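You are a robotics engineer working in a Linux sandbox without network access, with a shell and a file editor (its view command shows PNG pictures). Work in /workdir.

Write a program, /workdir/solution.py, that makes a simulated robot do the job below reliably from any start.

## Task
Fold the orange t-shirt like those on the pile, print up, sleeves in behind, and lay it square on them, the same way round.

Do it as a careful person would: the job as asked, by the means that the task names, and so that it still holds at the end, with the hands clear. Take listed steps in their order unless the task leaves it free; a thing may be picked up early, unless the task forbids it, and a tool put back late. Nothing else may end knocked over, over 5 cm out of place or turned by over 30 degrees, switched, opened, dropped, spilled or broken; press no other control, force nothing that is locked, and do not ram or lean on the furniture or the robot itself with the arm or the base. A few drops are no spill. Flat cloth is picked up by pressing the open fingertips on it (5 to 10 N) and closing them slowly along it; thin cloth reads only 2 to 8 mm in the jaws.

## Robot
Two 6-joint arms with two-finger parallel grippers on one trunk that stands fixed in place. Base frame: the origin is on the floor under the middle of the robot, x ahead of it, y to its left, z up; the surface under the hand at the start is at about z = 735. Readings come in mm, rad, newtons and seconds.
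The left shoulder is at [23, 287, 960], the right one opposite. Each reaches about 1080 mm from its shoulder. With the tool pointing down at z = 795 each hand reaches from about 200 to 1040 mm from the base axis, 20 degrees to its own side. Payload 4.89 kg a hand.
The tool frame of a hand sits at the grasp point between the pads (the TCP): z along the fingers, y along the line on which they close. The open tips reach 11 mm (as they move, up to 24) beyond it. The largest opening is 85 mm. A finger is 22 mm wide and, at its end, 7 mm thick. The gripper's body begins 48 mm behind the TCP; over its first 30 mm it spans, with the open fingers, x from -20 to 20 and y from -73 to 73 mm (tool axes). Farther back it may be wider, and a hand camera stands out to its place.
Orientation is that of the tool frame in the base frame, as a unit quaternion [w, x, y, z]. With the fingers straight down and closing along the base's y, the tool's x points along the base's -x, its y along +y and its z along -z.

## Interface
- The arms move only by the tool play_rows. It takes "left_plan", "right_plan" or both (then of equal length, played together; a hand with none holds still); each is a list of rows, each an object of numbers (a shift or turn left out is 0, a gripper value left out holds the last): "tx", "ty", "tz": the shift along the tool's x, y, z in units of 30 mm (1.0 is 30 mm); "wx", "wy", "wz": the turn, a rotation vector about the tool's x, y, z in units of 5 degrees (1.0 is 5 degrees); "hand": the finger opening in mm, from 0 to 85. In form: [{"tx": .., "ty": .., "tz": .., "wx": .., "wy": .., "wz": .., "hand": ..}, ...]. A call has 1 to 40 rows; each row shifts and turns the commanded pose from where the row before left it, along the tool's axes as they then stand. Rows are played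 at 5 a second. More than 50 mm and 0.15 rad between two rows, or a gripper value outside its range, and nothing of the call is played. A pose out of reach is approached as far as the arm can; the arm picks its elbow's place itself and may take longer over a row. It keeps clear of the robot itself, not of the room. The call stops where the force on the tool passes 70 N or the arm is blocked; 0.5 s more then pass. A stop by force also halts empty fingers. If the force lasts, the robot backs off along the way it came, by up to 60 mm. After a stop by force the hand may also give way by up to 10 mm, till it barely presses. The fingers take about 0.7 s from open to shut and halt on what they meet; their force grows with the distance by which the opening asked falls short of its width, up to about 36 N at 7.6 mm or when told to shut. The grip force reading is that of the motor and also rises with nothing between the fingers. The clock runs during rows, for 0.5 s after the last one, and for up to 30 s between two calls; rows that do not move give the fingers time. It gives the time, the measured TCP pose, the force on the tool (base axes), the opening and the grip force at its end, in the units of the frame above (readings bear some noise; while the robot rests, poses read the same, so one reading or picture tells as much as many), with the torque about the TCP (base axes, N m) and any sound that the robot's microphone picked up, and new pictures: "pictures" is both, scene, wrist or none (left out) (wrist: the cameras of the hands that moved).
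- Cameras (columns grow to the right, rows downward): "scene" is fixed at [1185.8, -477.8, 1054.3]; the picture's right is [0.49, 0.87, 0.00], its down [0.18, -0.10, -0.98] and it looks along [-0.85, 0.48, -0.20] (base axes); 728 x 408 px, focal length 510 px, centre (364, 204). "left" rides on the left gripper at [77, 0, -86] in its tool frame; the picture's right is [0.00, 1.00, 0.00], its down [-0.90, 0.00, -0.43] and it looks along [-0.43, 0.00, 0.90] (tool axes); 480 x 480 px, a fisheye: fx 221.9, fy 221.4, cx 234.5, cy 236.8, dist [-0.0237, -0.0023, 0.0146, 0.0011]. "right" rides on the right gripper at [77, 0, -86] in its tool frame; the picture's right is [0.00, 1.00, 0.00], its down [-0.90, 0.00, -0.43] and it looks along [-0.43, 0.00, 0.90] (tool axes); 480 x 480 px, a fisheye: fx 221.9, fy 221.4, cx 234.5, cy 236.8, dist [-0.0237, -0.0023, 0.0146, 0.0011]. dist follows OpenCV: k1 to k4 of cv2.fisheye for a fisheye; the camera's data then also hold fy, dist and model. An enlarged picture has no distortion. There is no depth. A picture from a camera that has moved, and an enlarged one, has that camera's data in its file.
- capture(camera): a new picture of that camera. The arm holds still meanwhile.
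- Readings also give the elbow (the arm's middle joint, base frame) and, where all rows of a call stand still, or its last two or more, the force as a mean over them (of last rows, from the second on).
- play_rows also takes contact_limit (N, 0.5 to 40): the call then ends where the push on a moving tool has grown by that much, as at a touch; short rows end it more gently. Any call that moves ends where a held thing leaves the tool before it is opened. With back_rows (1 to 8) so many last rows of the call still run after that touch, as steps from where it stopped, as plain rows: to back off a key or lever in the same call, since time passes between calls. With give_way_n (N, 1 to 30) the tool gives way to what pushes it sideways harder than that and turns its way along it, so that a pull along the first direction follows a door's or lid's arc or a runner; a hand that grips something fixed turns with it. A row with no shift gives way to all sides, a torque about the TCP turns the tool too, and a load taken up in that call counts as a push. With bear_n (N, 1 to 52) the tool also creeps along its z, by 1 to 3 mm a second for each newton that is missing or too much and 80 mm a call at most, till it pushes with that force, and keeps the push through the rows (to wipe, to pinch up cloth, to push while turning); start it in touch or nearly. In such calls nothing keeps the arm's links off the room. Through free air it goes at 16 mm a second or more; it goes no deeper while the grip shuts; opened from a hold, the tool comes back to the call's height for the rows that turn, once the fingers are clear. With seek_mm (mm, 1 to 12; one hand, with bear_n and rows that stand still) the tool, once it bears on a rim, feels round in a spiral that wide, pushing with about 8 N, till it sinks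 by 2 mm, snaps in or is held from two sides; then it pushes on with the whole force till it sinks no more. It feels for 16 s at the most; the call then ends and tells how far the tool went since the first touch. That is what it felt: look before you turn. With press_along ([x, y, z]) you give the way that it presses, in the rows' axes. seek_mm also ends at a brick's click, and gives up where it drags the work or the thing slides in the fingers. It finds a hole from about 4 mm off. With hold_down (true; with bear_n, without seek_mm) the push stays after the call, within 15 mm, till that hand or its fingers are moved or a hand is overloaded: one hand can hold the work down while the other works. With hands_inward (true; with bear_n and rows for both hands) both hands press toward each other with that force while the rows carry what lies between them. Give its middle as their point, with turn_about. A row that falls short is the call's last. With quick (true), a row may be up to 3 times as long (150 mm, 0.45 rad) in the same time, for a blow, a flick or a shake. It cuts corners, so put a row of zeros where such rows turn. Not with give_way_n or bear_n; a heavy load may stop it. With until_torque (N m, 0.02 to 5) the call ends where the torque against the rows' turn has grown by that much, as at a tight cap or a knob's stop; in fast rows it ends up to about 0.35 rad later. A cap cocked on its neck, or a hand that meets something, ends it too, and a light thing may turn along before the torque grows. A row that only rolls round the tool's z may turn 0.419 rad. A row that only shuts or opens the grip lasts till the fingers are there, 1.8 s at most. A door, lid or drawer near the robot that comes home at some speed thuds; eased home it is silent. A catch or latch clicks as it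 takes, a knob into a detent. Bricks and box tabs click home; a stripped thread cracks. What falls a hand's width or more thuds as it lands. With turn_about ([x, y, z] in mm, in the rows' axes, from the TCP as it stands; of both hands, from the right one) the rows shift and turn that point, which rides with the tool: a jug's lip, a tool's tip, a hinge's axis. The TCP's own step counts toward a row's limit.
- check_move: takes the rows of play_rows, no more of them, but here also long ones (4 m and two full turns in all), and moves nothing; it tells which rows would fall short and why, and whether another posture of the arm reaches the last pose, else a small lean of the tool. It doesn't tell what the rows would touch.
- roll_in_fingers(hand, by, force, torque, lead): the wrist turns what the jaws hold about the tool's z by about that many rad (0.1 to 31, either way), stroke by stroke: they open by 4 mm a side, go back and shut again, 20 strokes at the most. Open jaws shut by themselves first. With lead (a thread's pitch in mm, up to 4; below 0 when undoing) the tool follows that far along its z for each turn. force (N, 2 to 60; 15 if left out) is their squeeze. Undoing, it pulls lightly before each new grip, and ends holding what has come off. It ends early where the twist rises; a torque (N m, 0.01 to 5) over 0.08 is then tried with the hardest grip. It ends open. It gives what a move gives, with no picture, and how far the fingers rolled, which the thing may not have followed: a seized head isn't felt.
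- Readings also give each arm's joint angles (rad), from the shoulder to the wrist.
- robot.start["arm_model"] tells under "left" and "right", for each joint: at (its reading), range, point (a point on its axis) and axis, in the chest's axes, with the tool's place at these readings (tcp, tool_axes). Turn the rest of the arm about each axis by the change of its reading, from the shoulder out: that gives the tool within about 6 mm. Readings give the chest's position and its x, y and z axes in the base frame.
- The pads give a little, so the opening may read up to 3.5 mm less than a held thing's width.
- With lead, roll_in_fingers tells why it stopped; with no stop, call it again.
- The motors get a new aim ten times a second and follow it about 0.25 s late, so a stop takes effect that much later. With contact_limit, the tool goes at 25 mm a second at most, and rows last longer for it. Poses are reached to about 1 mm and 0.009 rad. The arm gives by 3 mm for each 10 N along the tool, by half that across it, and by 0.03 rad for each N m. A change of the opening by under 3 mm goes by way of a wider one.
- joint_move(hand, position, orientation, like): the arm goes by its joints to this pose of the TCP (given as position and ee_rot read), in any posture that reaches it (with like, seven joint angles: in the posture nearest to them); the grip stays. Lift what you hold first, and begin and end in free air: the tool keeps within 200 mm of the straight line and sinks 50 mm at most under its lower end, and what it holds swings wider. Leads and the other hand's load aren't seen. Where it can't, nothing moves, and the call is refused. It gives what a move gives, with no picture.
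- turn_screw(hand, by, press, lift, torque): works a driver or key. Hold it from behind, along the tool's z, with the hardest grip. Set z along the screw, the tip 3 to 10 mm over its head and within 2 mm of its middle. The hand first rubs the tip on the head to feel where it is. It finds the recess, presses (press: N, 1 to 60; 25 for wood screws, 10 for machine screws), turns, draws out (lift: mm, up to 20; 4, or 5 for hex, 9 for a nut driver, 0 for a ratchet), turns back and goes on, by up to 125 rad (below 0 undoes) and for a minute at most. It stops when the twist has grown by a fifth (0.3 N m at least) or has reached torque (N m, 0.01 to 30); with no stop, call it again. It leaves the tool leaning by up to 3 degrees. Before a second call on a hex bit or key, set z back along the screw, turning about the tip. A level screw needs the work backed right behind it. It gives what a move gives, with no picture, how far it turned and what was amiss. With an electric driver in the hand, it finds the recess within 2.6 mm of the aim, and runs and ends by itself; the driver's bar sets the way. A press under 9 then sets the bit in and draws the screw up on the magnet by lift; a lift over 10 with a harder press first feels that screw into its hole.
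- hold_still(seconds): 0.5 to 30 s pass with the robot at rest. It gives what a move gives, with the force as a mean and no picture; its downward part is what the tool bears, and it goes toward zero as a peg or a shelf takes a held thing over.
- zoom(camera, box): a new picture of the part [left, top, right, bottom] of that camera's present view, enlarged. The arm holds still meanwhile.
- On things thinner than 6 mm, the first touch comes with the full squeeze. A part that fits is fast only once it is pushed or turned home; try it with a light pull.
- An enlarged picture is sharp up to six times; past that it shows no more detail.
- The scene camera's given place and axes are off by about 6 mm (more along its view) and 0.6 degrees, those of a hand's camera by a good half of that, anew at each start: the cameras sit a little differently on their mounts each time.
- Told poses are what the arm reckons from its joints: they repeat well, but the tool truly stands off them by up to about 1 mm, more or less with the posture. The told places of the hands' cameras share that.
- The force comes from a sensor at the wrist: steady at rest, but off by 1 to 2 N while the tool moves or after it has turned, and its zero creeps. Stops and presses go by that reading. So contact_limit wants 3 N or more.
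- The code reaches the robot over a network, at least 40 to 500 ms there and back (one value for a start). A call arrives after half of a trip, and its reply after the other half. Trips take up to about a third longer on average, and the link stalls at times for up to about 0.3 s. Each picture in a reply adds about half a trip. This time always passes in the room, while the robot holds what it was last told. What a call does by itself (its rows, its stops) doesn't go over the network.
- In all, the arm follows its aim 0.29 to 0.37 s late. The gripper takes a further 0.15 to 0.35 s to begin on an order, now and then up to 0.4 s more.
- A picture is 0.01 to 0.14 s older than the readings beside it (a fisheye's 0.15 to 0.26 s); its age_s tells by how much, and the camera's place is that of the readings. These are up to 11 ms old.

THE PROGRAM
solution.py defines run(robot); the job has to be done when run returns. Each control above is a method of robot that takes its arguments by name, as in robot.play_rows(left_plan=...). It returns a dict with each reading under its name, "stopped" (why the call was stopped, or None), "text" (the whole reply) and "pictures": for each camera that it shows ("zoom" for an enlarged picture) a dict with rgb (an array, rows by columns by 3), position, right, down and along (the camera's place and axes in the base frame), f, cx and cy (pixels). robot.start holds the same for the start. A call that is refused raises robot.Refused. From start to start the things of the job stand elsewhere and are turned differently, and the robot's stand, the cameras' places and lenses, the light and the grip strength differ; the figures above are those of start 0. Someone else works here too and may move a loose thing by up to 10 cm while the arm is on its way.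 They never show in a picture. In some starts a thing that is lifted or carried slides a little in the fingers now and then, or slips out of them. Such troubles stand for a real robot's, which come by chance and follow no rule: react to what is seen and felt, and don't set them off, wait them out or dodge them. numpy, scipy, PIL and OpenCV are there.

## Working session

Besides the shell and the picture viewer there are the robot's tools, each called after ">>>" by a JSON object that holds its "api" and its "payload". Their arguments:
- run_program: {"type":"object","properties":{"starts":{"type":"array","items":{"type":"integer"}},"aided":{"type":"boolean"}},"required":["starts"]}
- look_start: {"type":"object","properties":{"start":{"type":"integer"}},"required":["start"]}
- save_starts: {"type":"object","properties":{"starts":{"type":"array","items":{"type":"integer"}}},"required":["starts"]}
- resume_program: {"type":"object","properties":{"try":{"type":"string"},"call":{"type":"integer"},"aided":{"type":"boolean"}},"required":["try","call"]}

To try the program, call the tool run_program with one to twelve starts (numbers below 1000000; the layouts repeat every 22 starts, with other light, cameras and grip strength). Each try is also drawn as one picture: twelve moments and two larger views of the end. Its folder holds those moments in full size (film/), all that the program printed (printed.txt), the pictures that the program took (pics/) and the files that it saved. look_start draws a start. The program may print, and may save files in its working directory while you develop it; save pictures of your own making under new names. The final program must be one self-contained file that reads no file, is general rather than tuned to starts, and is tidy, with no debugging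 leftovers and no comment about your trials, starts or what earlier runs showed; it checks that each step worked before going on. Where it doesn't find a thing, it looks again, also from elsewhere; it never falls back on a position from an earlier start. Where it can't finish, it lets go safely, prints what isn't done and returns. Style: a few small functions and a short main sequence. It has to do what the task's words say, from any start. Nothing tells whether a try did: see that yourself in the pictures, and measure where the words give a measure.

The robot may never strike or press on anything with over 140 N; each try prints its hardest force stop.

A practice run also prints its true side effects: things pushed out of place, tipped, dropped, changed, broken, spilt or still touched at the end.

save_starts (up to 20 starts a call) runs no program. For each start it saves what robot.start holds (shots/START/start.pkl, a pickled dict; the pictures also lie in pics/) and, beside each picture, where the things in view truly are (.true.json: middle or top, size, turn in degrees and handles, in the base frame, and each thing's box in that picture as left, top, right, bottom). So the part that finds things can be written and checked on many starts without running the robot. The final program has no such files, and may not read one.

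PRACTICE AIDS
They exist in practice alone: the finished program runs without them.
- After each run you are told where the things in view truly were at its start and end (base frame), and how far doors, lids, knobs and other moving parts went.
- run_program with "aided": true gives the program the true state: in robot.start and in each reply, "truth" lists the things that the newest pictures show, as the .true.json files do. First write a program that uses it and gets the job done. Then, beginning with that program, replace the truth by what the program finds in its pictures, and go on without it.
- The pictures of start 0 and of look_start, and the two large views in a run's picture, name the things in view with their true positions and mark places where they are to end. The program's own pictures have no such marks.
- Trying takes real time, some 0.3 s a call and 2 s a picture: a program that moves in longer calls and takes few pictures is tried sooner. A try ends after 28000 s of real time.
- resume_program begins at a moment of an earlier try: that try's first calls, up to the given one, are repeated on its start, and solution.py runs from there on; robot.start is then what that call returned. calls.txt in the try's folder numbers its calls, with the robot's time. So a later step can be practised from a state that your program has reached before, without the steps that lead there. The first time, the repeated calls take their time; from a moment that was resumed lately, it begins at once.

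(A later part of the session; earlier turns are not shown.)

View /workdir/v/starts1.jpg

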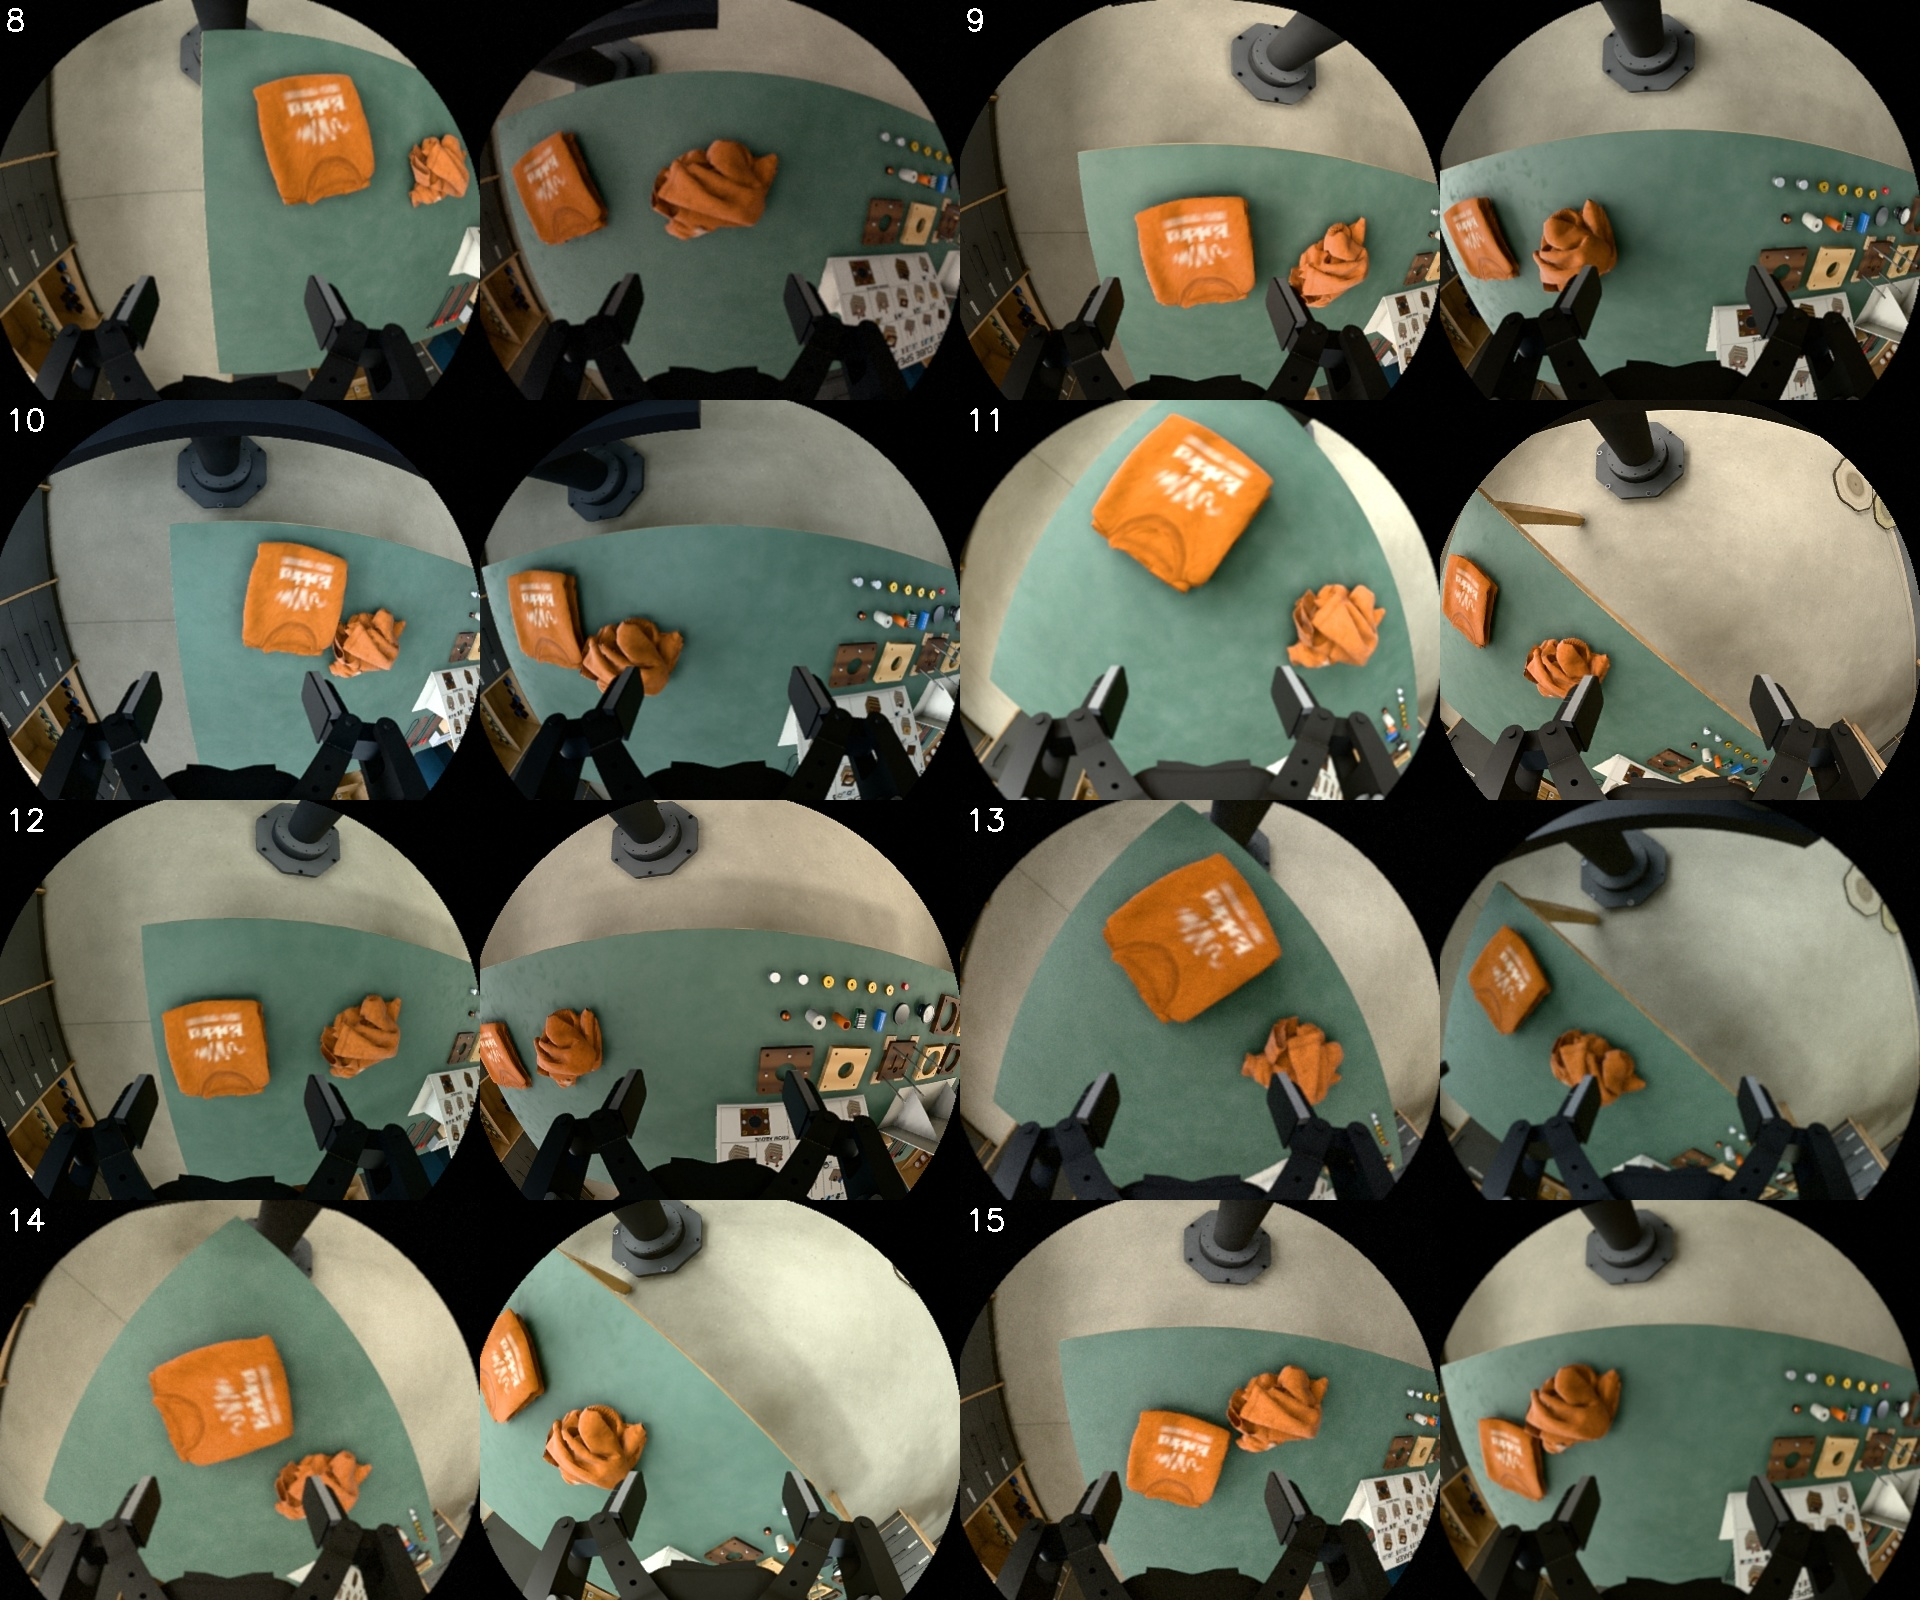

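View /workdir/v/starts2.jpg

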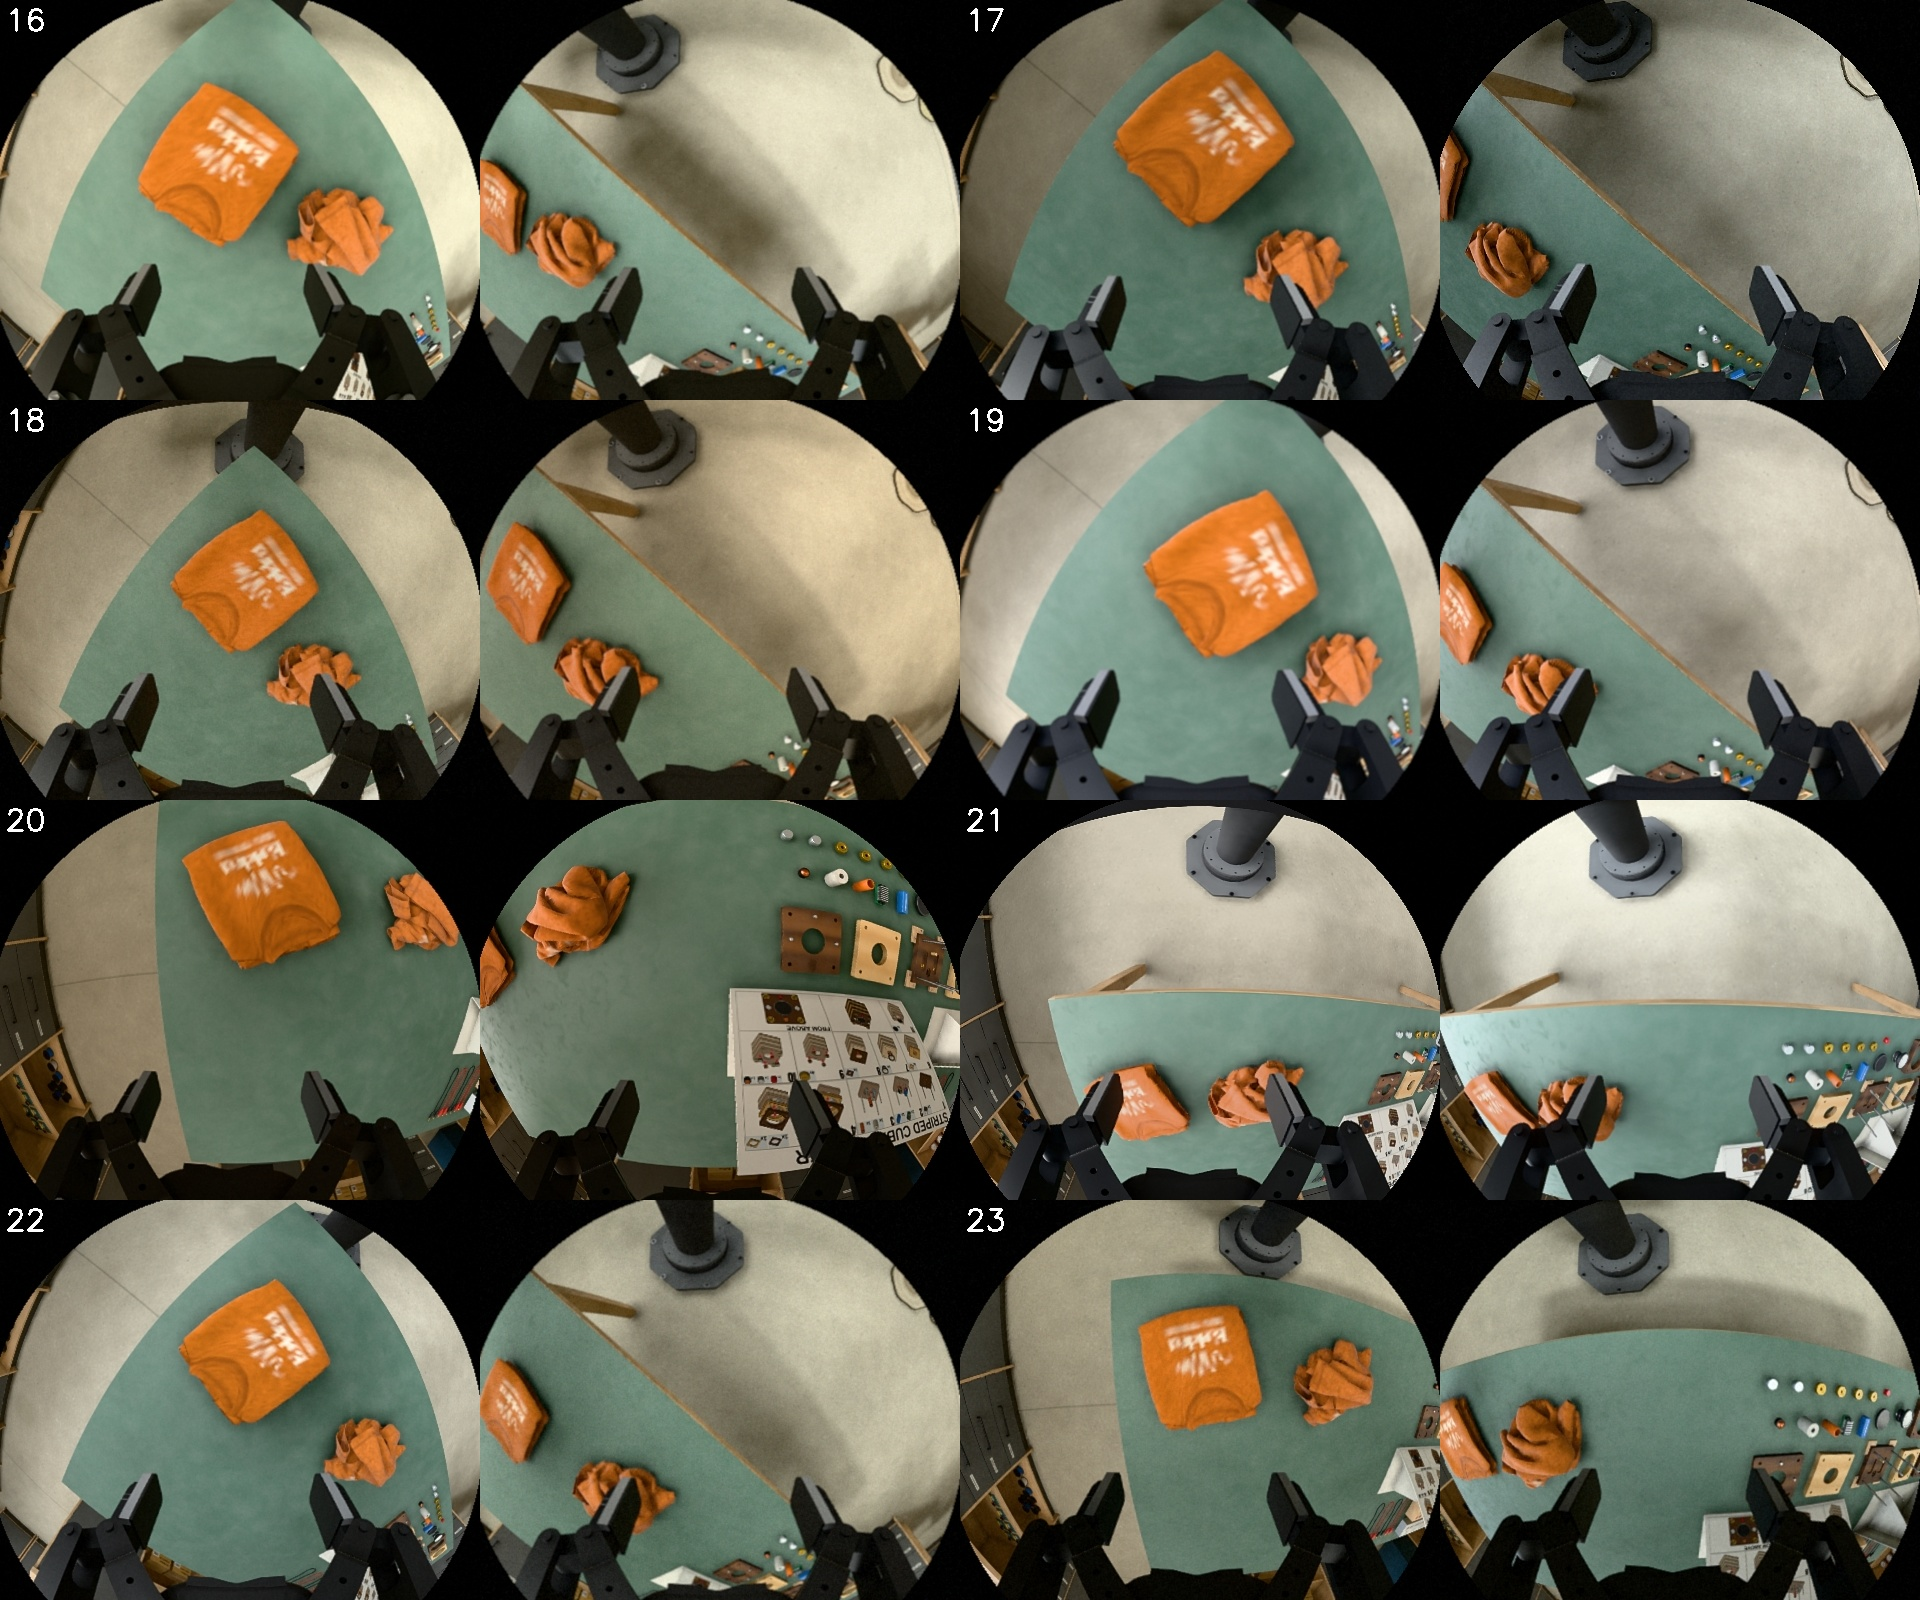

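```bash
cd /workdir; python3 -c "
import json,pickle
for s in range(24):
    th={}
    for c in ['right','left','scene']:
        for t in json.load(open(f'shots/{s}/pics/000_{c}.true.json'))['things']:
            th[(t['name'],tuple(t['centre']) if 'centre' in t else None)]=t
    d=pickle.load(open(f'shots/{s}/start.pkl','rb'))
    print(s,d['left_position'],d['right_position'],d['chest position'],d['pictures']['scene']['position'],d['pictures']['scene']['along'],d['pictures']['scene']['f'],d['pictures']['left']['f'])
    for t in th.values():
        t.pop('box',None);t.pop('corners',None);print('   ',t)
"; python3 -c "
import numpy,scipy,cv2,PIL;print(numpy.__version__,scipy.__version__,cv2.__version__,PIL.__version__)
import pkgutil;print([m.name for m in pkgutil.iter_modules() if 'site-packages' in str(m.module_finder)])"; lscpu | head -40
```

```text
0 [540.9, 146.8, 1090.9] [526.4, -310.4, 1065.5] [0.0, 0.0, 960.1] [1185.8 -477.8 1054.3] [-0.8545  0.4783 -0.2027] 510.3 221.9
    {'name': 'orange t-shirt', 'centre': [796.0, -135.0, 765.0], 'top_z': 823.0, 'own_corners': [[747.0, -71.0, 737.0], [770.0, -151.0, 740.0], [735.0, -196.0, 736.0], [806.0, -30.0, 736.0]], 'lies_open': 0.17, 'neck': [860.0, -214.0, 744.0]}
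    {'name': 'folded orange t-shirt', 'centre': [584.0, -417.0, 766.0], 'size': [215.0, 244.0, 21.0], 'yaw': -143.0, 'tilt': 0, 'foot_top_z': [756.0, 776.0]}
    {'name': 'folded orange t-shirt', 'centre': [587.0, -426.0, 745.0], 'size': [215.0, 244.0, 21.0], 'yaw': -145.0, 'tilt': 0, 'foot_top_z': [733.0, 757.0]}
1 [595.2, 291.6, 999.3] [691.3, -249.9, 1003.9] [-0.1, 0.1, 959.9] [ 256.6 -610.  1226.2] [ 0.4982  0.7895 -0.3584] 560.5 221.9
    {'name': 'orange t-shirt', 'centre': [661.0, -32.0, 765.0], 'top_z': 823.0, 'own_corners': [[583.0, -13.0, 737.0], [651.0, -61.0, 740.0], [652.0, -117.0, 736.0], [603.0, 56.0, 736.0]], 'lies_open': 0.18, 'neck': [761.0, -53.0, 744.0]}
    {'name': 'folded orange t-shirt', 'centre': [654.0, -336.0, 766.0], 'size': [215.0, 244.0, 21.0], 'yaw': -76.0, 'tilt': 0, 'foot_top_z': [756.0, 776.0]}
    {'name': 'folded orange t-shirt', 'centre': [664.0, -323.0, 745.0], 'size': [215.0, 244.0, 21.0], 'yaw': -79.0, 'tilt': 0, 'foot_top_z': [733.0, 757.0]}
    {'name': 'aluminium knob', 'centre': [540.0, 420.0, 743.0], 'size': [20.0, 20.0, 16.0], 'yaw': -90.0, 'tilt': 0, 'foot_top_z': [735.0, 751.0]}
    {'name': 'copper dome tweeter', 'centre': [615.0, 450.0, 744.0], 'size': [19.0, 19.0, 18.0], 'yaw': -90.0, 'tilt': 0, 'foot_top_z': [735.0, 752.0]}
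    {'name': 'felt damper', 'centre': [615.0, 510.0, 755.0], 'size': [27.0, 27.0, 40.0], 'yaw': -90.0, 'tilt': 0, 'foot_top_z': [735.0, 775.0]}
    {'name': 'walnut front plate', 'centre': [745.0, 470.0, 745.0], 'size': [120.0, 120.0, 20.0], 'yaw': -88.0, 'tilt': 0, 'foot_top_z': [735.0, 755.0]}
    {'name': 'leaflet', 'centre': [939.0, 530.0, 868.0], 'size': [420.0, 193.0, 265.0], 'yaw': -90.0, 'tilt': 0, 'foot_top_z': [735.0, 1000.0]}
2 [524.3, 197.2, 1068.4] [530.3, -182.0, 1077.0] [-0.0, 0.1, 959.9] [ 953.8 -592.6 1146. ] [-0.4633  0.8335 -0.3009] 560.5 221.9
    {'name': 'orange t-shirt', 'centre': [781.0, 8.0, 765.0], 'top_z': 823.0, 'own_corners': [[740.0, 77.0, 737.0], [752.0, -5.0, 740.0], [712.0, -45.0, 736.0], [804.0, 110.0, 736.0]], 'lies_open': 0.18, 'neck': [834.0, -79.0, 744.0]}
    {'name': 'folded orange t-shirt', 'centre': [593.0, -234.0, 766.0], 'size': [215.0, 244.0, 21.0], 'yaw': -120.0, 'tilt': 0, 'foot_top_z': [756.0, 776.0]}
    {'name': 'folded orange t-shirt', 'centre': [609.0, -232.0, 745.0], 'size': [215.0, 244.0, 21.0], 'yaw': -122.0, 'tilt': 0, 'foot_top_z': [733.0, 757.0]}
3 [544.1, 313.7, 1063.0] [621.8, -151.9, 1007.6] [-0.0, -0.0, 960.0] [1304.7   47.3 1100.1] [-0.9611  0.0293 -0.2746] 520.2 221.9
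    {'name': 'orange t-shirt', 'centre': [797.0, -26.0, 765.0], 'top_z': 823.0, 'own_corners': [[764.0, 47.0, 737.0], [768.0, -36.0, 740.0], [723.0, -71.0, 736.0], [831.0, 73.0, 736.0]], 'lies_open': 0.18, 'neck': [841.0, -119.0, 744.0]}
    {'name': 'folded orange t-shirt', 'centre': [645.0, -224.0, 766.0], 'size': [215.0, 244.0, 21.0], 'yaw': -136.0, 'tilt': 0, 'foot_top_z': [756.0, 776.0]}
    {'name': 'folded orange t-shirt', 'centre': [653.0, -229.0, 745.0], 'size': [215.0, 244.0, 21.0], 'yaw': -139.0, 'tilt': 0, 'foot_top_z': [733.0, 757.0]}
4 [634.9, 285.8, 1038.2] [609.9, -240.5, 1098.8] [-0.0, -0.1, 960.1] [ 207.1  754.1 1184.8] [ 0.3507 -0.8936 -0.2803] 560.5 221.9
    {'name': 'orange t-shirt', 'centre': [498.0, 18.0, 765.0], 'top_z': 823.0, 'own_corners': [[420.0, 36.0, 737.0], [488.0, -11.0, 740.0], [490.0, -68.0, 736.0], [439.0, 105.0, 736.0]], 'lies_open': 0.18, 'neck': [598.0, -2.0, 744.0]}
    {'name': 'leaflet', 'centre': [739.0, 530.0, 868.0], 'size': [420.0, 193.0, 265.0], 'yaw': -90.0, 'tilt': 0, 'foot_top_z': [735.0, 1000.0]}
    {'name': 'folded orange t-shirt', 'centre': [479.0, -273.0, 766.0], 'size': [215.0, 244.0, 21.0], 'yaw': -79.0, 'tilt': 0, 'foot_top_z': [756.0, 776.0]}
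    {'name': 'walnut front plate', 'centre': [545.0, 470.0, 745.0], 'size': [120.0, 120.0, 20.0], 'yaw': -88.0, 'tilt': 0, 'foot_top_z': [735.0, 755.0]}
    {'name': 'folded orange t-shirt', 'centre': [490.0, -261.0, 745.0], 'size': [215.0, 244.0, 21.0], 'yaw': -82.0, 'tilt': 0, 'foot_top_z': [733.0, 757.0]}
    {'name': 'copper dome tweeter', 'centre': [415.0, 450.0, 744.0], 'size': [19.0, 19.0, 18.0], 'yaw': -90.0, 'tilt': 0, 'foot_top_z': [735.0, 752.0]}
    {'name': 'felt damper', 'centre': [415.0, 510.0, 755.0], 'size': [27.0, 27.0, 40.0], 'yaw': -90.0, 'tilt': 0, 'foot_top_z': [735.0, 775.0]}
    {'name': 'aluminium knob', 'centre': [340.0, 420.0, 743.0], 'size': [20.0, 20.0, 16.0], 'yaw': -90.0, 'tilt': 0, 'foot_top_z': [735.0, 751.0]}
5 [522.2, 204.6, 1099.9] [514.3, -223.7, 996.3] [-0.1, 0.1, 960.0] [1213.7   67.3 1172.5] [-0.917  -0.0846 -0.3897] 544.6 221.9
    {'name': 'orange t-shirt', 'centre': [722.0, 80.0, 765.0], 'top_z': 823.0, 'own_corners': [[713.0, 160.0, 737.0], [691.0, 80.0, 740.0], [638.0, 61.0, 736.0], [786.0, 164.0, 736.0]], 'lies_open': 0.18, 'neck': [734.0, -21.0, 744.0]}
    {'name': 'folded orange t-shirt', 'centre': [521.0, -242.0, 766.0], 'size': [215.0, 244.0, 21.0], 'yaw': -136.0, 'tilt': 0, 'foot_top_z': [756.0, 776.0]}
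    {'name': 'folded orange t-shirt', 'centre': [529.0, -246.0, 745.0], 'size': [215.0, 244.0, 21.0], 'yaw': -138.0, 'tilt': 0, 'foot_top_z': [733.0, 757.0]}
6 [453.0, 455.4, 1059.0] [558.6, -45.9, 1024.3] [0.1, 0.1, 959.9] [1565.5  185.7 1330.8] [-0.9071  0.008  -0.4209] 560.5 221.9
    {'name': 'orange t-shirt', 'centre': [790.0, 231.0, 765.0], 'top_z': 823.0, 'own_corners': [[725.0, 278.0, 737.0], [769.0, 208.0, 740.0], [748.0, 156.0, 736.0], [771.0, 334.0, 736.0]], 'lies_open': 0.18, 'neck': [873.0, 172.0, 744.0]}
    {'name': 'folded orange t-shirt', 'centre': [518.0, -22.0, 766.0], 'size': [215.0, 244.0, 21.0], 'yaw': -136.0, 'tilt': 0, 'foot_top_z': [756.0, 776.0]}
    {'name': 'folded orange t-shirt', 'centre': [526.0, -27.0, 745.0], 'size': [215.0, 244.0, 21.0], 'yaw': -139.0, 'tilt': 0, 'foot_top_z': [733.0, 757.0]}
7 [556.5, 306.0, 1021.2] [645.0, -218.4, 1046.4] [-0.0, -0.2, 960.0] [1310.6  157.2 1222.9] [-0.8909 -0.145  -0.4305] 560.5 221.9
    {'name': 'orange t-shirt', 'centre': [770.0, 67.0, 765.0], 'top_z': 823.0, 'own_corners': [[690.0, 76.0, 737.0], [762.0, 37.0, 740.0], [770.0, -20.0, 736.0], [702.0, 147.0, 736.0]], 'lies_open': 0.18, 'neck': [871.0, 56.0, 744.0]}
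    {'name': 'folded orange t-shirt', 'centre': [721.0, -161.0, 766.0], 'size': [215.0, 244.0, 21.0], 'yaw': -90.0, 'tilt': 0, 'foot_top_z': [756.0, 776.0]}
    {'name': 'folded orange t-shirt', 'centre': [730.0, -158.0, 745.0], 'size': [215.0, 244.0, 21.0], 'yaw': -93.0, 'tilt': 0, 'foot_top_z': [733.0, 757.0]}
    {'name': 'aluminium knob', 'centre': [640.0, 520.0, 743.0], 'size': [20.0, 20.0, 16.0], 'yaw': -90.0, 'tilt': 0, 'foot_top_z': [735.0, 751.0]}
    {'name': 'copper dome tweeter', 'centre': [715.0, 550.0, 744.0], 'size': [19.0, 19.0, 18.0], 'yaw': -90.0, 'tilt': 0, 'foot_top_z': [735.0, 752.0]}
    {'name': 'felt damper', 'centre': [715.0, 610.0, 755.0], 'size': [27.0, 27.0, 40.0], 'yaw': -90.0, 'tilt': 0, 'foot_top_z': [735.0, 775.0]}
8 [472.5, 545.4, 1059.2] [559.5, 35.8, 1059.9] [-0.2, 0.1, 959.9] [1138.7  231.2 1189.6] [-0.942   0.0569 -0.3309] 560.5 221.9
    {'name': 'orange t-shirt', 'centre': [489.0, 542.0, 765.0], 'top_z': 823.0, 'own_corners': [[417.0, 577.0, 737.0], [473.0, 516.0, 740.0], [461.0, 460.0, 736.0], [452.0, 640.0, 736.0]], 'lies_open': 0.18, 'neck': [582.0, 499.0, 744.0]}
    {'name': 'folded orange t-shirt', 'centre': [470.0, 191.0, 766.0], 'size': [215.0, 244.0, 21.0], 'yaw': -72.0, 'tilt': 0, 'foot_top_z': [756.0, 776.0]}
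    {'name': 'folded orange t-shirt', 'centre': [479.0, 205.0, 745.0], 'size': [215.0, 244.0, 21.0], 'yaw': -75.0, 'tilt': 0, 'foot_top_z': [733.0, 757.0]}
9 [546.3, 123.2, 1034.7] [528.6, -399.2, 1031.1] [-0.2, -0.1, 960.0] [1236.2   29.9 1128.7] [-0.9343 -0.1955 -0.298 ] 560.5 221.9
    {'name': 'orange t-shirt', 'centre': [696.0, -87.0, 765.0], 'top_z': 823.0, 'own_corners': [[616.0, -96.0, 737.0], [696.0, -117.0, 740.0], [716.0, -171.0, 736.0], [612.0, -24.0, 736.0]], 'lies_open': 0.18, 'neck': [797.0, -73.0, 744.0]}
    {'name': 'folded orange t-shirt', 'centre': [664.0, -391.0, 766.0], 'size': [215.0, 244.0, 21.0], 'yaw': -80.0, 'tilt': 0, 'foot_top_z': [756.0, 776.0]}
    {'name': 'folded orange t-shirt', 'centre': [675.0, -379.0, 745.0], 'size': [215.0, 244.0, 21.0], 'yaw': -83.0, 'tilt': 0, 'foot_top_z': [733.0, 757.0]}
    {'name': 'aluminium knob', 'centre': [540.0, 320.0, 743.0], 'size': [20.0, 20.0, 16.0], 'yaw': -90.0, 'tilt': 0, 'foot_top_z': [735.0, 751.0]}
    {'name': 'copper dome tweeter', 'centre': [615.0, 350.0, 744.0], 'size': [19.0, 19.0, 18.0], 'yaw': -90.0, 'tilt': 0, 'foot_top_z': [735.0, 752.0]}
    {'name': 'felt damper', 'centre': [615.0, 410.0, 755.0], 'size': [27.0, 27.0, 40.0], 'yaw': -90.0, 'tilt': 0, 'foot_top_z': [735.0, 775.0]}
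    {'name': 'walnut front plate', 'centre': [745.0, 370.0, 745.0], 'size': [120.0, 120.0, 20.0], 'yaw': -88.0, 'tilt': 0, 'foot_top_z': [735.0, 755.0]}
10 [455.7, 577.7, 1041.3] [470.5, 57.6, 1091.2] [0.1, 0.1, 960.1] [1180.4  285.8 1220.4] [-0.9115  0.0291 -0.4102] 560.5 221.9
    {'name': 'orange t-shirt', 'centre': [617.0, 392.0, 765.0], 'top_z': 823.0, 'own_corners': [[546.0, 432.0, 737.0], [598.0, 367.0, 740.0], [584.0, 313.0, 736.0], [585.0, 492.0, 736.0]], 'lies_open': 0.18, 'neck': [706.0, 344.0, 744.0]}
    {'name': 'folded orange t-shirt', 'centre': [517.0, 187.0, 766.0], 'size': [215.0, 244.0, 21.0], 'yaw': -96.0, 'tilt': 0, 'foot_top_z': [756.0, 776.0]}
    {'name': 'folded orange t-shirt', 'centre': [527.0, 185.0, 745.0], 'size': [215.0, 244.0, 21.0], 'yaw': -98.0, 'tilt': 0, 'foot_top_z': [733.0, 757.0]}
    {'name': 'aluminium knob', 'centre': [440.0, 870.0, 743.0], 'size': [20.0, 20.0, 16.0], 'yaw': -90.0, 'tilt': 0, 'foot_top_z': [735.0, 751.0]}
    {'name': 'copper dome tweeter', 'centre': [515.0, 900.0, 744.0], 'size': [19.0, 19.0, 18.0], 'yaw': -90.0, 'tilt': 0, 'foot_top_z': [735.0, 752.0]}
11 [533.1, 173.5, 1086.1] [680.0, -377.6, 1000.7] [-0.0, 0.1, 959.9] [1041.3 -710.9 1097.1] [-0.5844  0.7821 -0.2164] 560.5 221.9
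    {'name': 'orange t-shirt', 'centre': [746.0, -104.0, 765.0], 'top_z': 823.0, 'own_corners': [[683.0, -54.0, 737.0], [724.0, -126.0, 740.0], [700.0, -177.0, 736.0], [731.0, 0.0, 736.0]], 'lies_open': 0.18, 'neck': [827.0, -166.0, 744.0]}
    {'name': 'folded orange t-shirt', 'centre': [542.0, -403.0, 766.0], 'size': [215.0, 244.0, 21.0], 'yaw': -125.0, 'tilt': 0, 'foot_top_z': [756.0, 776.0]}
    {'name': 'folded orange t-shirt', 'centre': [559.0, -402.0, 745.0], 'size': [215.0, 244.0, 21.0], 'yaw': -128.0, 'tilt': 0, 'foot_top_z': [733.0, 757.0]}
12 [654.2, 313.6, 1038.0] [674.8, -334.3, 1080.2] [0.1, 0.1, 960.0] [ 157.3  596.  1077.6] [ 0.695  -0.7041 -0.1455] 560.5 221.9
    {'name': 'orange t-shirt', 'centre': [795.0, -36.0, 765.0], 'top_z': 823.0, 'own_corners': [[716.0, -23.0, 737.0], [787.0, -65.0, 740.0], [792.0, -122.0, 736.0], [732.0, 48.0, 736.0]], 'lies_open': 0.18, 'neck': [896.0, -51.0, 744.0]}
    {'name': 'aluminium knob', 'centre': [640.0, 420.0, 743.0], 'size': [20.0, 20.0, 16.0], 'yaw': -90.0, 'tilt': 0, 'foot_top_z': [735.0, 751.0]}
    {'name': 'copper dome tweeter', 'centre': [715.0, 450.0, 744.0], 'size': [19.0, 19.0, 18.0], 'yaw': -90.0, 'tilt': 0, 'foot_top_z': [735.0, 752.0]}
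    {'name': 'felt damper', 'centre': [715.0, 510.0, 755.0], 'size': [27.0, 27.0, 40.0], 'yaw': -90.0, 'tilt': 0, 'foot_top_z': [735.0, 775.0]}
    {'name': 'folded orange t-shirt', 'centre': [831.0, -369.0, 766.0], 'size': [215.0, 244.0, 21.0], 'yaw': -83.0, 'tilt': 0, 'foot_top_z': [756.0, 776.0]}
    {'name': 'folded orange t-shirt', 'centre': [843.0, -359.0, 745.0], 'size': [215.0, 244.0, 21.0], 'yaw': -85.0, 'tilt': 0, 'foot_top_z': [733.0, 757.0]}
    {'name': 'walnut front plate', 'centre': [845.0, 470.0, 745.0], 'size': [120.0, 120.0, 20.0], 'yaw': -88.0, 'tilt': 0, 'foot_top_z': [735.0, 755.0]}
13 [493.5, 265.6, 1084.6] [542.9, -139.2, 1013.9] [-0.1, -0.1, 960.0] [ 829.1  683.4 1075.8] [-0.4069 -0.8909 -0.2018] 560.5 221.9
    {'name': 'orange t-shirt', 'centre': [697.0, 71.0, 765.0], 'top_z': 823.0, 'own_corners': [[677.0, 149.0, 737.0], [667.0, 67.0, 740.0], [616.0, 40.0, 736.0], [748.0, 163.0, 736.0]], 'lies_open': 0.17, 'neck': [724.0, -27.0, 744.0]}
    {'name': 'folded orange t-shirt', 'centre': [468.0, -142.0, 766.0], 'size': [215.0, 244.0, 21.0], 'yaw': -147.0, 'tilt': 0, 'foot_top_z': [756.0, 776.0]}
    {'name': 'folded orange t-shirt', 'centre': [472.0, -152.0, 745.0], 'size': [215.0, 244.0, 21.0], 'yaw': -149.0, 'tilt': 0, 'foot_top_z': [733.0, 757.0]}
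14 [653.1, 283.9, 1000.9] [535.5, -166.4, 1042.4] [0.2, -0.2, 960.0] [1110.  -388.  1108.6] [-0.7533  0.5968 -0.2763] 549.5 221.9
    {'name': 'orange t-shirt', 'centre': [762.0, 34.0, 765.0], 'top_z': 823.0, 'own_corners': [[697.0, 81.0, 737.0], [741.0, 11.0, 740.0], [720.0, -42.0, 736.0], [743.0, 137.0, 736.0]], 'lies_open': 0.18, 'neck': [845.0, -25.0, 744.0]}
    {'name': 'folded orange t-shirt', 'centre': [569.0, -185.0, 766.0], 'size': [215.0, 244.0, 21.0], 'yaw': -162.0, 'tilt': 0, 'foot_top_z': [756.0, 776.0]}
    {'name': 'folded orange t-shirt', 'centre': [579.0, -189.0, 745.0], 'size': [215.0, 244.0, 21.0], 'yaw': -165.0, 'tilt': 0, 'foot_top_z': [733.0, 757.0]}
    {'name': 'aluminium knob', 'centre': [926.0, 445.0, 743.0], 'size': [20.0, 20.0, 16.0], 'yaw': -135.0, 'tilt': 0, 'foot_top_z': [735.0, 751.0]}
15 [612.4, 228.7, 1074.4] [606.8, -168.2, 1088.8] [-0.0, -0.1, 960.1] [ 134.7  511.2 1134.4] [ 0.7091 -0.6614 -0.2443] 560.5 221.9
    {'name': 'orange t-shirt', 'centre': [670.0, 10.0, 765.0], 'top_z': 823.0, 'own_corners': [[596.0, 40.0, 737.0], [656.0, -17.0, 740.0], [648.0, -73.0, 736.0], [626.0, 106.0, 736.0]], 'lies_open': 0.18, 'neck': [765.0, -26.0, 744.0]}
    {'name': 'folded orange t-shirt', 'centre': [797.0, -209.0, 766.0], 'size': [215.0, 244.0, 21.0], 'yaw': -105.0, 'tilt': 0, 'foot_top_z': [756.0, 776.0]}
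    {'name': 'folded orange t-shirt', 'centre': [807.0, -211.0, 745.0], 'size': [215.0, 244.0, 21.0], 'yaw': -107.0, 'tilt': 0, 'foot_top_z': [733.0, 757.0]}
    {'name': 'aluminium knob', 'centre': [590.0, 470.0, 743.0], 'size': [20.0, 20.0, 16.0], 'yaw': -90.0, 'tilt': 0, 'foot_top_z': [735.0, 751.0]}
    {'name': 'copper dome tweeter', 'centre': [665.0, 500.0, 744.0], 'size': [19.0, 19.0, 18.0], 'yaw': -90.0, 'tilt': 0, 'foot_top_z': [735.0, 752.0]}
16 [582.1, 397.4, 1046.1] [626.1, -162.4, 1030.1] [0.0, -0.0, 960.0] [1314.4  223.3 1134.5] [-0.9498 -0.1323 -0.2835] 560.5 221.9
    {'name': 'orange t-shirt', 'centre': [719.0, 51.0, 765.0], 'top_z': 823.0, 'own_corners': [[671.0, 116.0, 737.0], [693.0, 36.0, 740.0], [657.0, -8.0, 736.0], [732.0, 155.0, 736.0]], 'lies_open': 0.18, 'neck': [781.0, -30.0, 744.0]}
    {'name': 'folded orange t-shirt', 'centre': [601.0, -192.0, 766.0], 'size': [215.0, 244.0, 21.0], 'yaw': -125.0, 'tilt': 0, 'foot_top_z': [756.0, 776.0]}
    {'name': 'folded orange t-shirt', 'centre': [618.0, -192.0, 745.0], 'size': [215.0, 244.0, 21.0], 'yaw': -128.0, 'tilt': 0, 'foot_top_z': [733.0, 757.0]}
17 [615.0, 338.7, 1009.4] [604.3, -263.1, 1011.8] [-0.1, -0.0, 959.8] [1295.6 -251.4 1057.4] [-0.9225  0.3358 -0.1903] 559.0 221.9
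    {'name': 'orange t-shirt', 'centre': [767.0, -55.0, 765.0], 'top_z': 823.0, 'own_corners': [[721.0, 10.0, 737.0], [740.0, -70.0, 740.0], [704.0, -113.0, 736.0], [782.0, 49.0, 736.0]], 'lies_open': 0.18, 'neck': [828.0, -137.0, 744.0]}
    {'name': 'folded orange t-shirt', 'centre': [526.0, -249.0, 766.0], 'size': [215.0, 244.0, 21.0], 'yaw': -137.0, 'tilt': 0, 'foot_top_z': [756.0, 776.0]}
    {'name': 'folded orange t-shirt', 'centre': [533.0, -254.0, 745.0], 'size': [215.0, 244.0, 21.0], 'yaw': -140.0, 'tilt': 0, 'foot_top_z': [733.0, 757.0]}
    {'name': 'aluminium knob', 'centre': [962.0, 410.0, 743.0], 'size': [20.0, 20.0, 16.0], 'yaw': -135.0, 'tilt': 0, 'foot_top_z': [735.0, 751.0]}
18 [584.2, 312.8, 1020.7] [546.8, -125.9, 1080.7] [-0.1, 0.1, 960.1] [1192.3 -267.2 1043.3] [-0.869   0.4619 -0.1775] 514.8 221.9
    {'name': 'orange t-shirt', 'centre': [776.0, 64.0, 765.0], 'top_z': 823.0, 'own_corners': [[735.0, 133.0, 737.0], [748.0, 52.0, 740.0], [708.0, 12.0, 736.0], [799.0, 167.0, 736.0]], 'lies_open': 0.17, 'neck': [830.0, -23.0, 744.0]}
    {'name': 'folded orange t-shirt', 'centre': [558.0, -104.0, 766.0], 'size': [215.0, 244.0, 21.0], 'yaw': -140.0, 'tilt': 0, 'foot_top_z': [756.0, 776.0]}
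    {'name': 'folded orange t-shirt', 'centre': [564.0, -112.0, 745.0], 'size': [215.0, 244.0, 21.0], 'yaw': -142.0, 'tilt': 0, 'foot_top_z': [733.0, 757.0]}
19 [581.5, 158.7, 1005.5] [632.5, -444.1, 1005.9] [0.0, -0.2, 960.1] [1321.  -294.7 1128.3] [-0.9397  0.1618 -0.3013] 560.5 221.9
    {'name': 'orange t-shirt', 'centre': [800.0, -128.0, 765.0], 'top_z': 823.0, 'own_corners': [[747.0, -68.0, 737.0], [775.0, -146.0, 740.0], [743.0, -193.0, 736.0], [803.0, -23.0, 736.0]], 'lies_open': 0.18, 'neck': [869.0, -203.0, 744.0]}
    {'name': 'folded orange t-shirt', 'centre': [618.0, -381.0, 766.0], 'size': [215.0, 244.0, 21.0], 'yaw': -145.0, 'tilt': 0, 'foot_top_z': [756.0, 776.0]}
    {'name': 'folded orange t-shirt', 'centre': [621.0, -390.0, 745.0], 'size': [215.0, 244.0, 21.0], 'yaw': -148.0, 'tilt': 0, 'foot_top_z': [733.0, 757.0]}
20 [630.6, 292.8, 1049.1] [669.1, -380.3, 1034.9] [0.0, 0.1, 960.0] [1249.6  174.3 1129.7] [-0.9341 -0.2775 -0.2245] 560.5 221.9
    {'name': 'orange t-shirt', 'centre': [478.0, 19.0, 765.0], 'top_z': 823.0, 'own_corners': [[409.0, 61.0, 737.0], [458.0, -6.0, 740.0], [441.0, -60.0, 736.0], [450.0, 120.0, 736.0]], 'lies_open': 0.18, 'neck': [565.0, -33.0, 744.0]}
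    {'name': 'folded orange t-shirt', 'centre': [504.0, -329.0, 766.0], 'size': [215.0, 244.0, 21.0], 'yaw': -63.0, 'tilt': 0, 'foot_top_z': [756.0, 776.0]}
    {'name': 'folded orange t-shirt', 'centre': [511.0, -320.0, 745.0], 'size': [215.0, 244.0, 21.0], 'yaw': -65.0, 'tilt': 0, 'foot_top_z': [733.0, 757.0]}
    {'name': 'leaflet', 'centre': [738.0, 530.0, 868.0], 'size': [420.0, 193.0, 265.0], 'yaw': -90.0, 'tilt': 0, 'foot_top_z': [735.0, 1000.0]}
    {'name': 'walnut front plate', 'centre': [545.0, 470.0, 745.0], 'size': [120.0, 120.0, 20.0], 'yaw': -88.0, 'tilt': 0, 'foot_top_z': [735.0, 755.0]}
    {'name': 'copper dome tweeter', 'centre': [415.0, 450.0, 744.0], 'size': [19.0, 19.0, 18.0], 'yaw': -90.0, 'tilt': 0, 'foot_top_z': [735.0, 752.0]}
    {'name': 'felt damper', 'centre': [415.0, 510.0, 755.0], 'size': [27.0, 27.0, 40.0], 'yaw': -90.0, 'tilt': 0, 'foot_top_z': [735.0, 775.0]}
    {'name': 'aluminium knob', 'centre': [340.0, 420.0, 743.0], 'size': [20.0, 20.0, 16.0], 'yaw': -90.0, 'tilt': 0, 'foot_top_z': [735.0, 751.0]}
21 [525.0, 196.0, 1011.2] [532.3, -176.8, 1065.2] [-0.2, 0.1, 960.0] [ 936.2  598.5 1206.3] [-0.4601 -0.8052 -0.3742] 560.5 221.9
    {'name': 'orange t-shirt', 'centre': [801.0, -36.0, 765.0], 'top_z': 823.0, 'own_corners': [[728.0, -2.0, 737.0], [785.0, -63.0, 740.0], [774.0, -118.0, 736.0], [763.0, 61.0, 736.0]], 'lies_open': 0.18, 'neck': [894.0, -78.0, 744.0]}
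    {'name': 'aluminium knob', 'centre': [640.0, 420.0, 743.0], 'size': [20.0, 20.0, 16.0], 'yaw': -90.0, 'tilt': 0, 'foot_top_z': [735.0, 751.0]}
    {'name': 'copper dome tweeter', 'centre': [715.0, 450.0, 744.0], 'size': [19.0, 19.0, 18.0], 'yaw': -90.0, 'tilt': 0, 'foot_top_z': [735.0, 752.0]}
    {'name': 'felt damper', 'centre': [715.0, 510.0, 755.0], 'size': [27.0, 27.0, 40.0], 'yaw': -90.0, 'tilt': 0, 'foot_top_z': [735.0, 775.0]}
22 [554.0, 84.4, 1027.6] [631.6, -455.7, 1079.0] [0.0, 0.0, 960.1] [  78.7 -694.5 1127.2] [ 0.7406  0.6428 -0.1959] 560.5 221.9
    {'name': 'orange t-shirt', 'centre': [796.0, -135.0, 765.0], 'top_z': 823.0, 'own_corners': [[747.0, -72.0, 737.0], [770.0, -151.0, 740.0], [735.0, -196.0, 736.0], [806.0, -31.0, 736.0]], 'lies_open': 0.17, 'neck': [860.0, -215.0, 744.0]}
    {'name': 'folded orange t-shirt', 'centre': [584.0, -417.0, 766.0], 'size': [215.0, 244.0, 21.0], 'yaw': -143.0, 'tilt': 0, 'foot_top_z': [756.0, 776.0]}
    {'name': 'folded orange t-shirt', 'centre': [587.0, -427.0, 745.0], 'size': [215.0, 244.0, 21.0], 'yaw': -145.0, 'tilt': 0, 'foot_top_z': [733.0, 757.0]}
23 [546.9, 250.6, 1014.7] [672.8, -347.3, 1092.5] [0.0, -0.0, 959.8] [1270.6  271.2 1071.5] [-0.8988 -0.4007 -0.1777] 560.5 221.9
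    {'name': 'orange t-shirt', 'centre': [661.0, -32.0, 765.0], 'top_z': 823.0, 'own_corners': [[583.0, -13.0, 737.0], [651.0, -61.0, 740.0], [652.0, -117.0, 736.0], [603.0, 56.0, 736.0]], 'lies_open': 0.18, 'neck': [761.0, -53.0, 744.0]}
    {'name': 'aluminium knob', 'centre': [540.0, 420.0, 743.0], 'size': [20.0, 20.0, 16.0], 'yaw': -90.0, 'tilt': 0, 'foot_top_z': [735.0, 751.0]}
    {'name': 'folded orange t-shirt', 'centre': [654.0, -336.0, 766.0], 'size': [215.0, 244.0, 21.0], 'yaw': -76.0, 'tilt': 0, 'foot_top_z': [756.0, 776.0]}
    {'name': 'copper dome tweeter', 'centre': [615.0, 450.0, 744.0], 'size': [19.0, 19.0, 18.0], 'yaw': -90.0, 'tilt': 0, 'foot_top_z': [735.0, 752.0]}
    {'name': 'folded orange t-shirt', 'centre': [664.0, -323.0, 745.0], 'size': [215.0, 244.0, 21.0], 'yaw': -79.0, 'tilt': 0, 'foot_top_z': [733.0, 757.0]}
    {'name': 'felt damper', 'centre': [615.0, 510.0, 755.0], 'size': [27.0, 27.0, 40.0], 'yaw': -90.0, 'tilt': 0, 'foot_top_z': [735.0, 775.0]}
    {'name': 'walnut front plate', 'centre': [745.0, 470.0, 745.0], 'size': [120.0, 120.0, 20.0], 'yaw': -88.0, 'tilt': 0, 'foot_top_z': [735.0, 755.0]}
2.3.5 1.16.1 4.12.0 12.3.0
['OpenGL', 'PIL', 'absl', 'etils', 'fsspec', 'glfw', 'importlib_resources', 'mujoco', 'numpy', 'scipy', 'typing_extensions', 'zipp']bash: lscpu: command not found
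```

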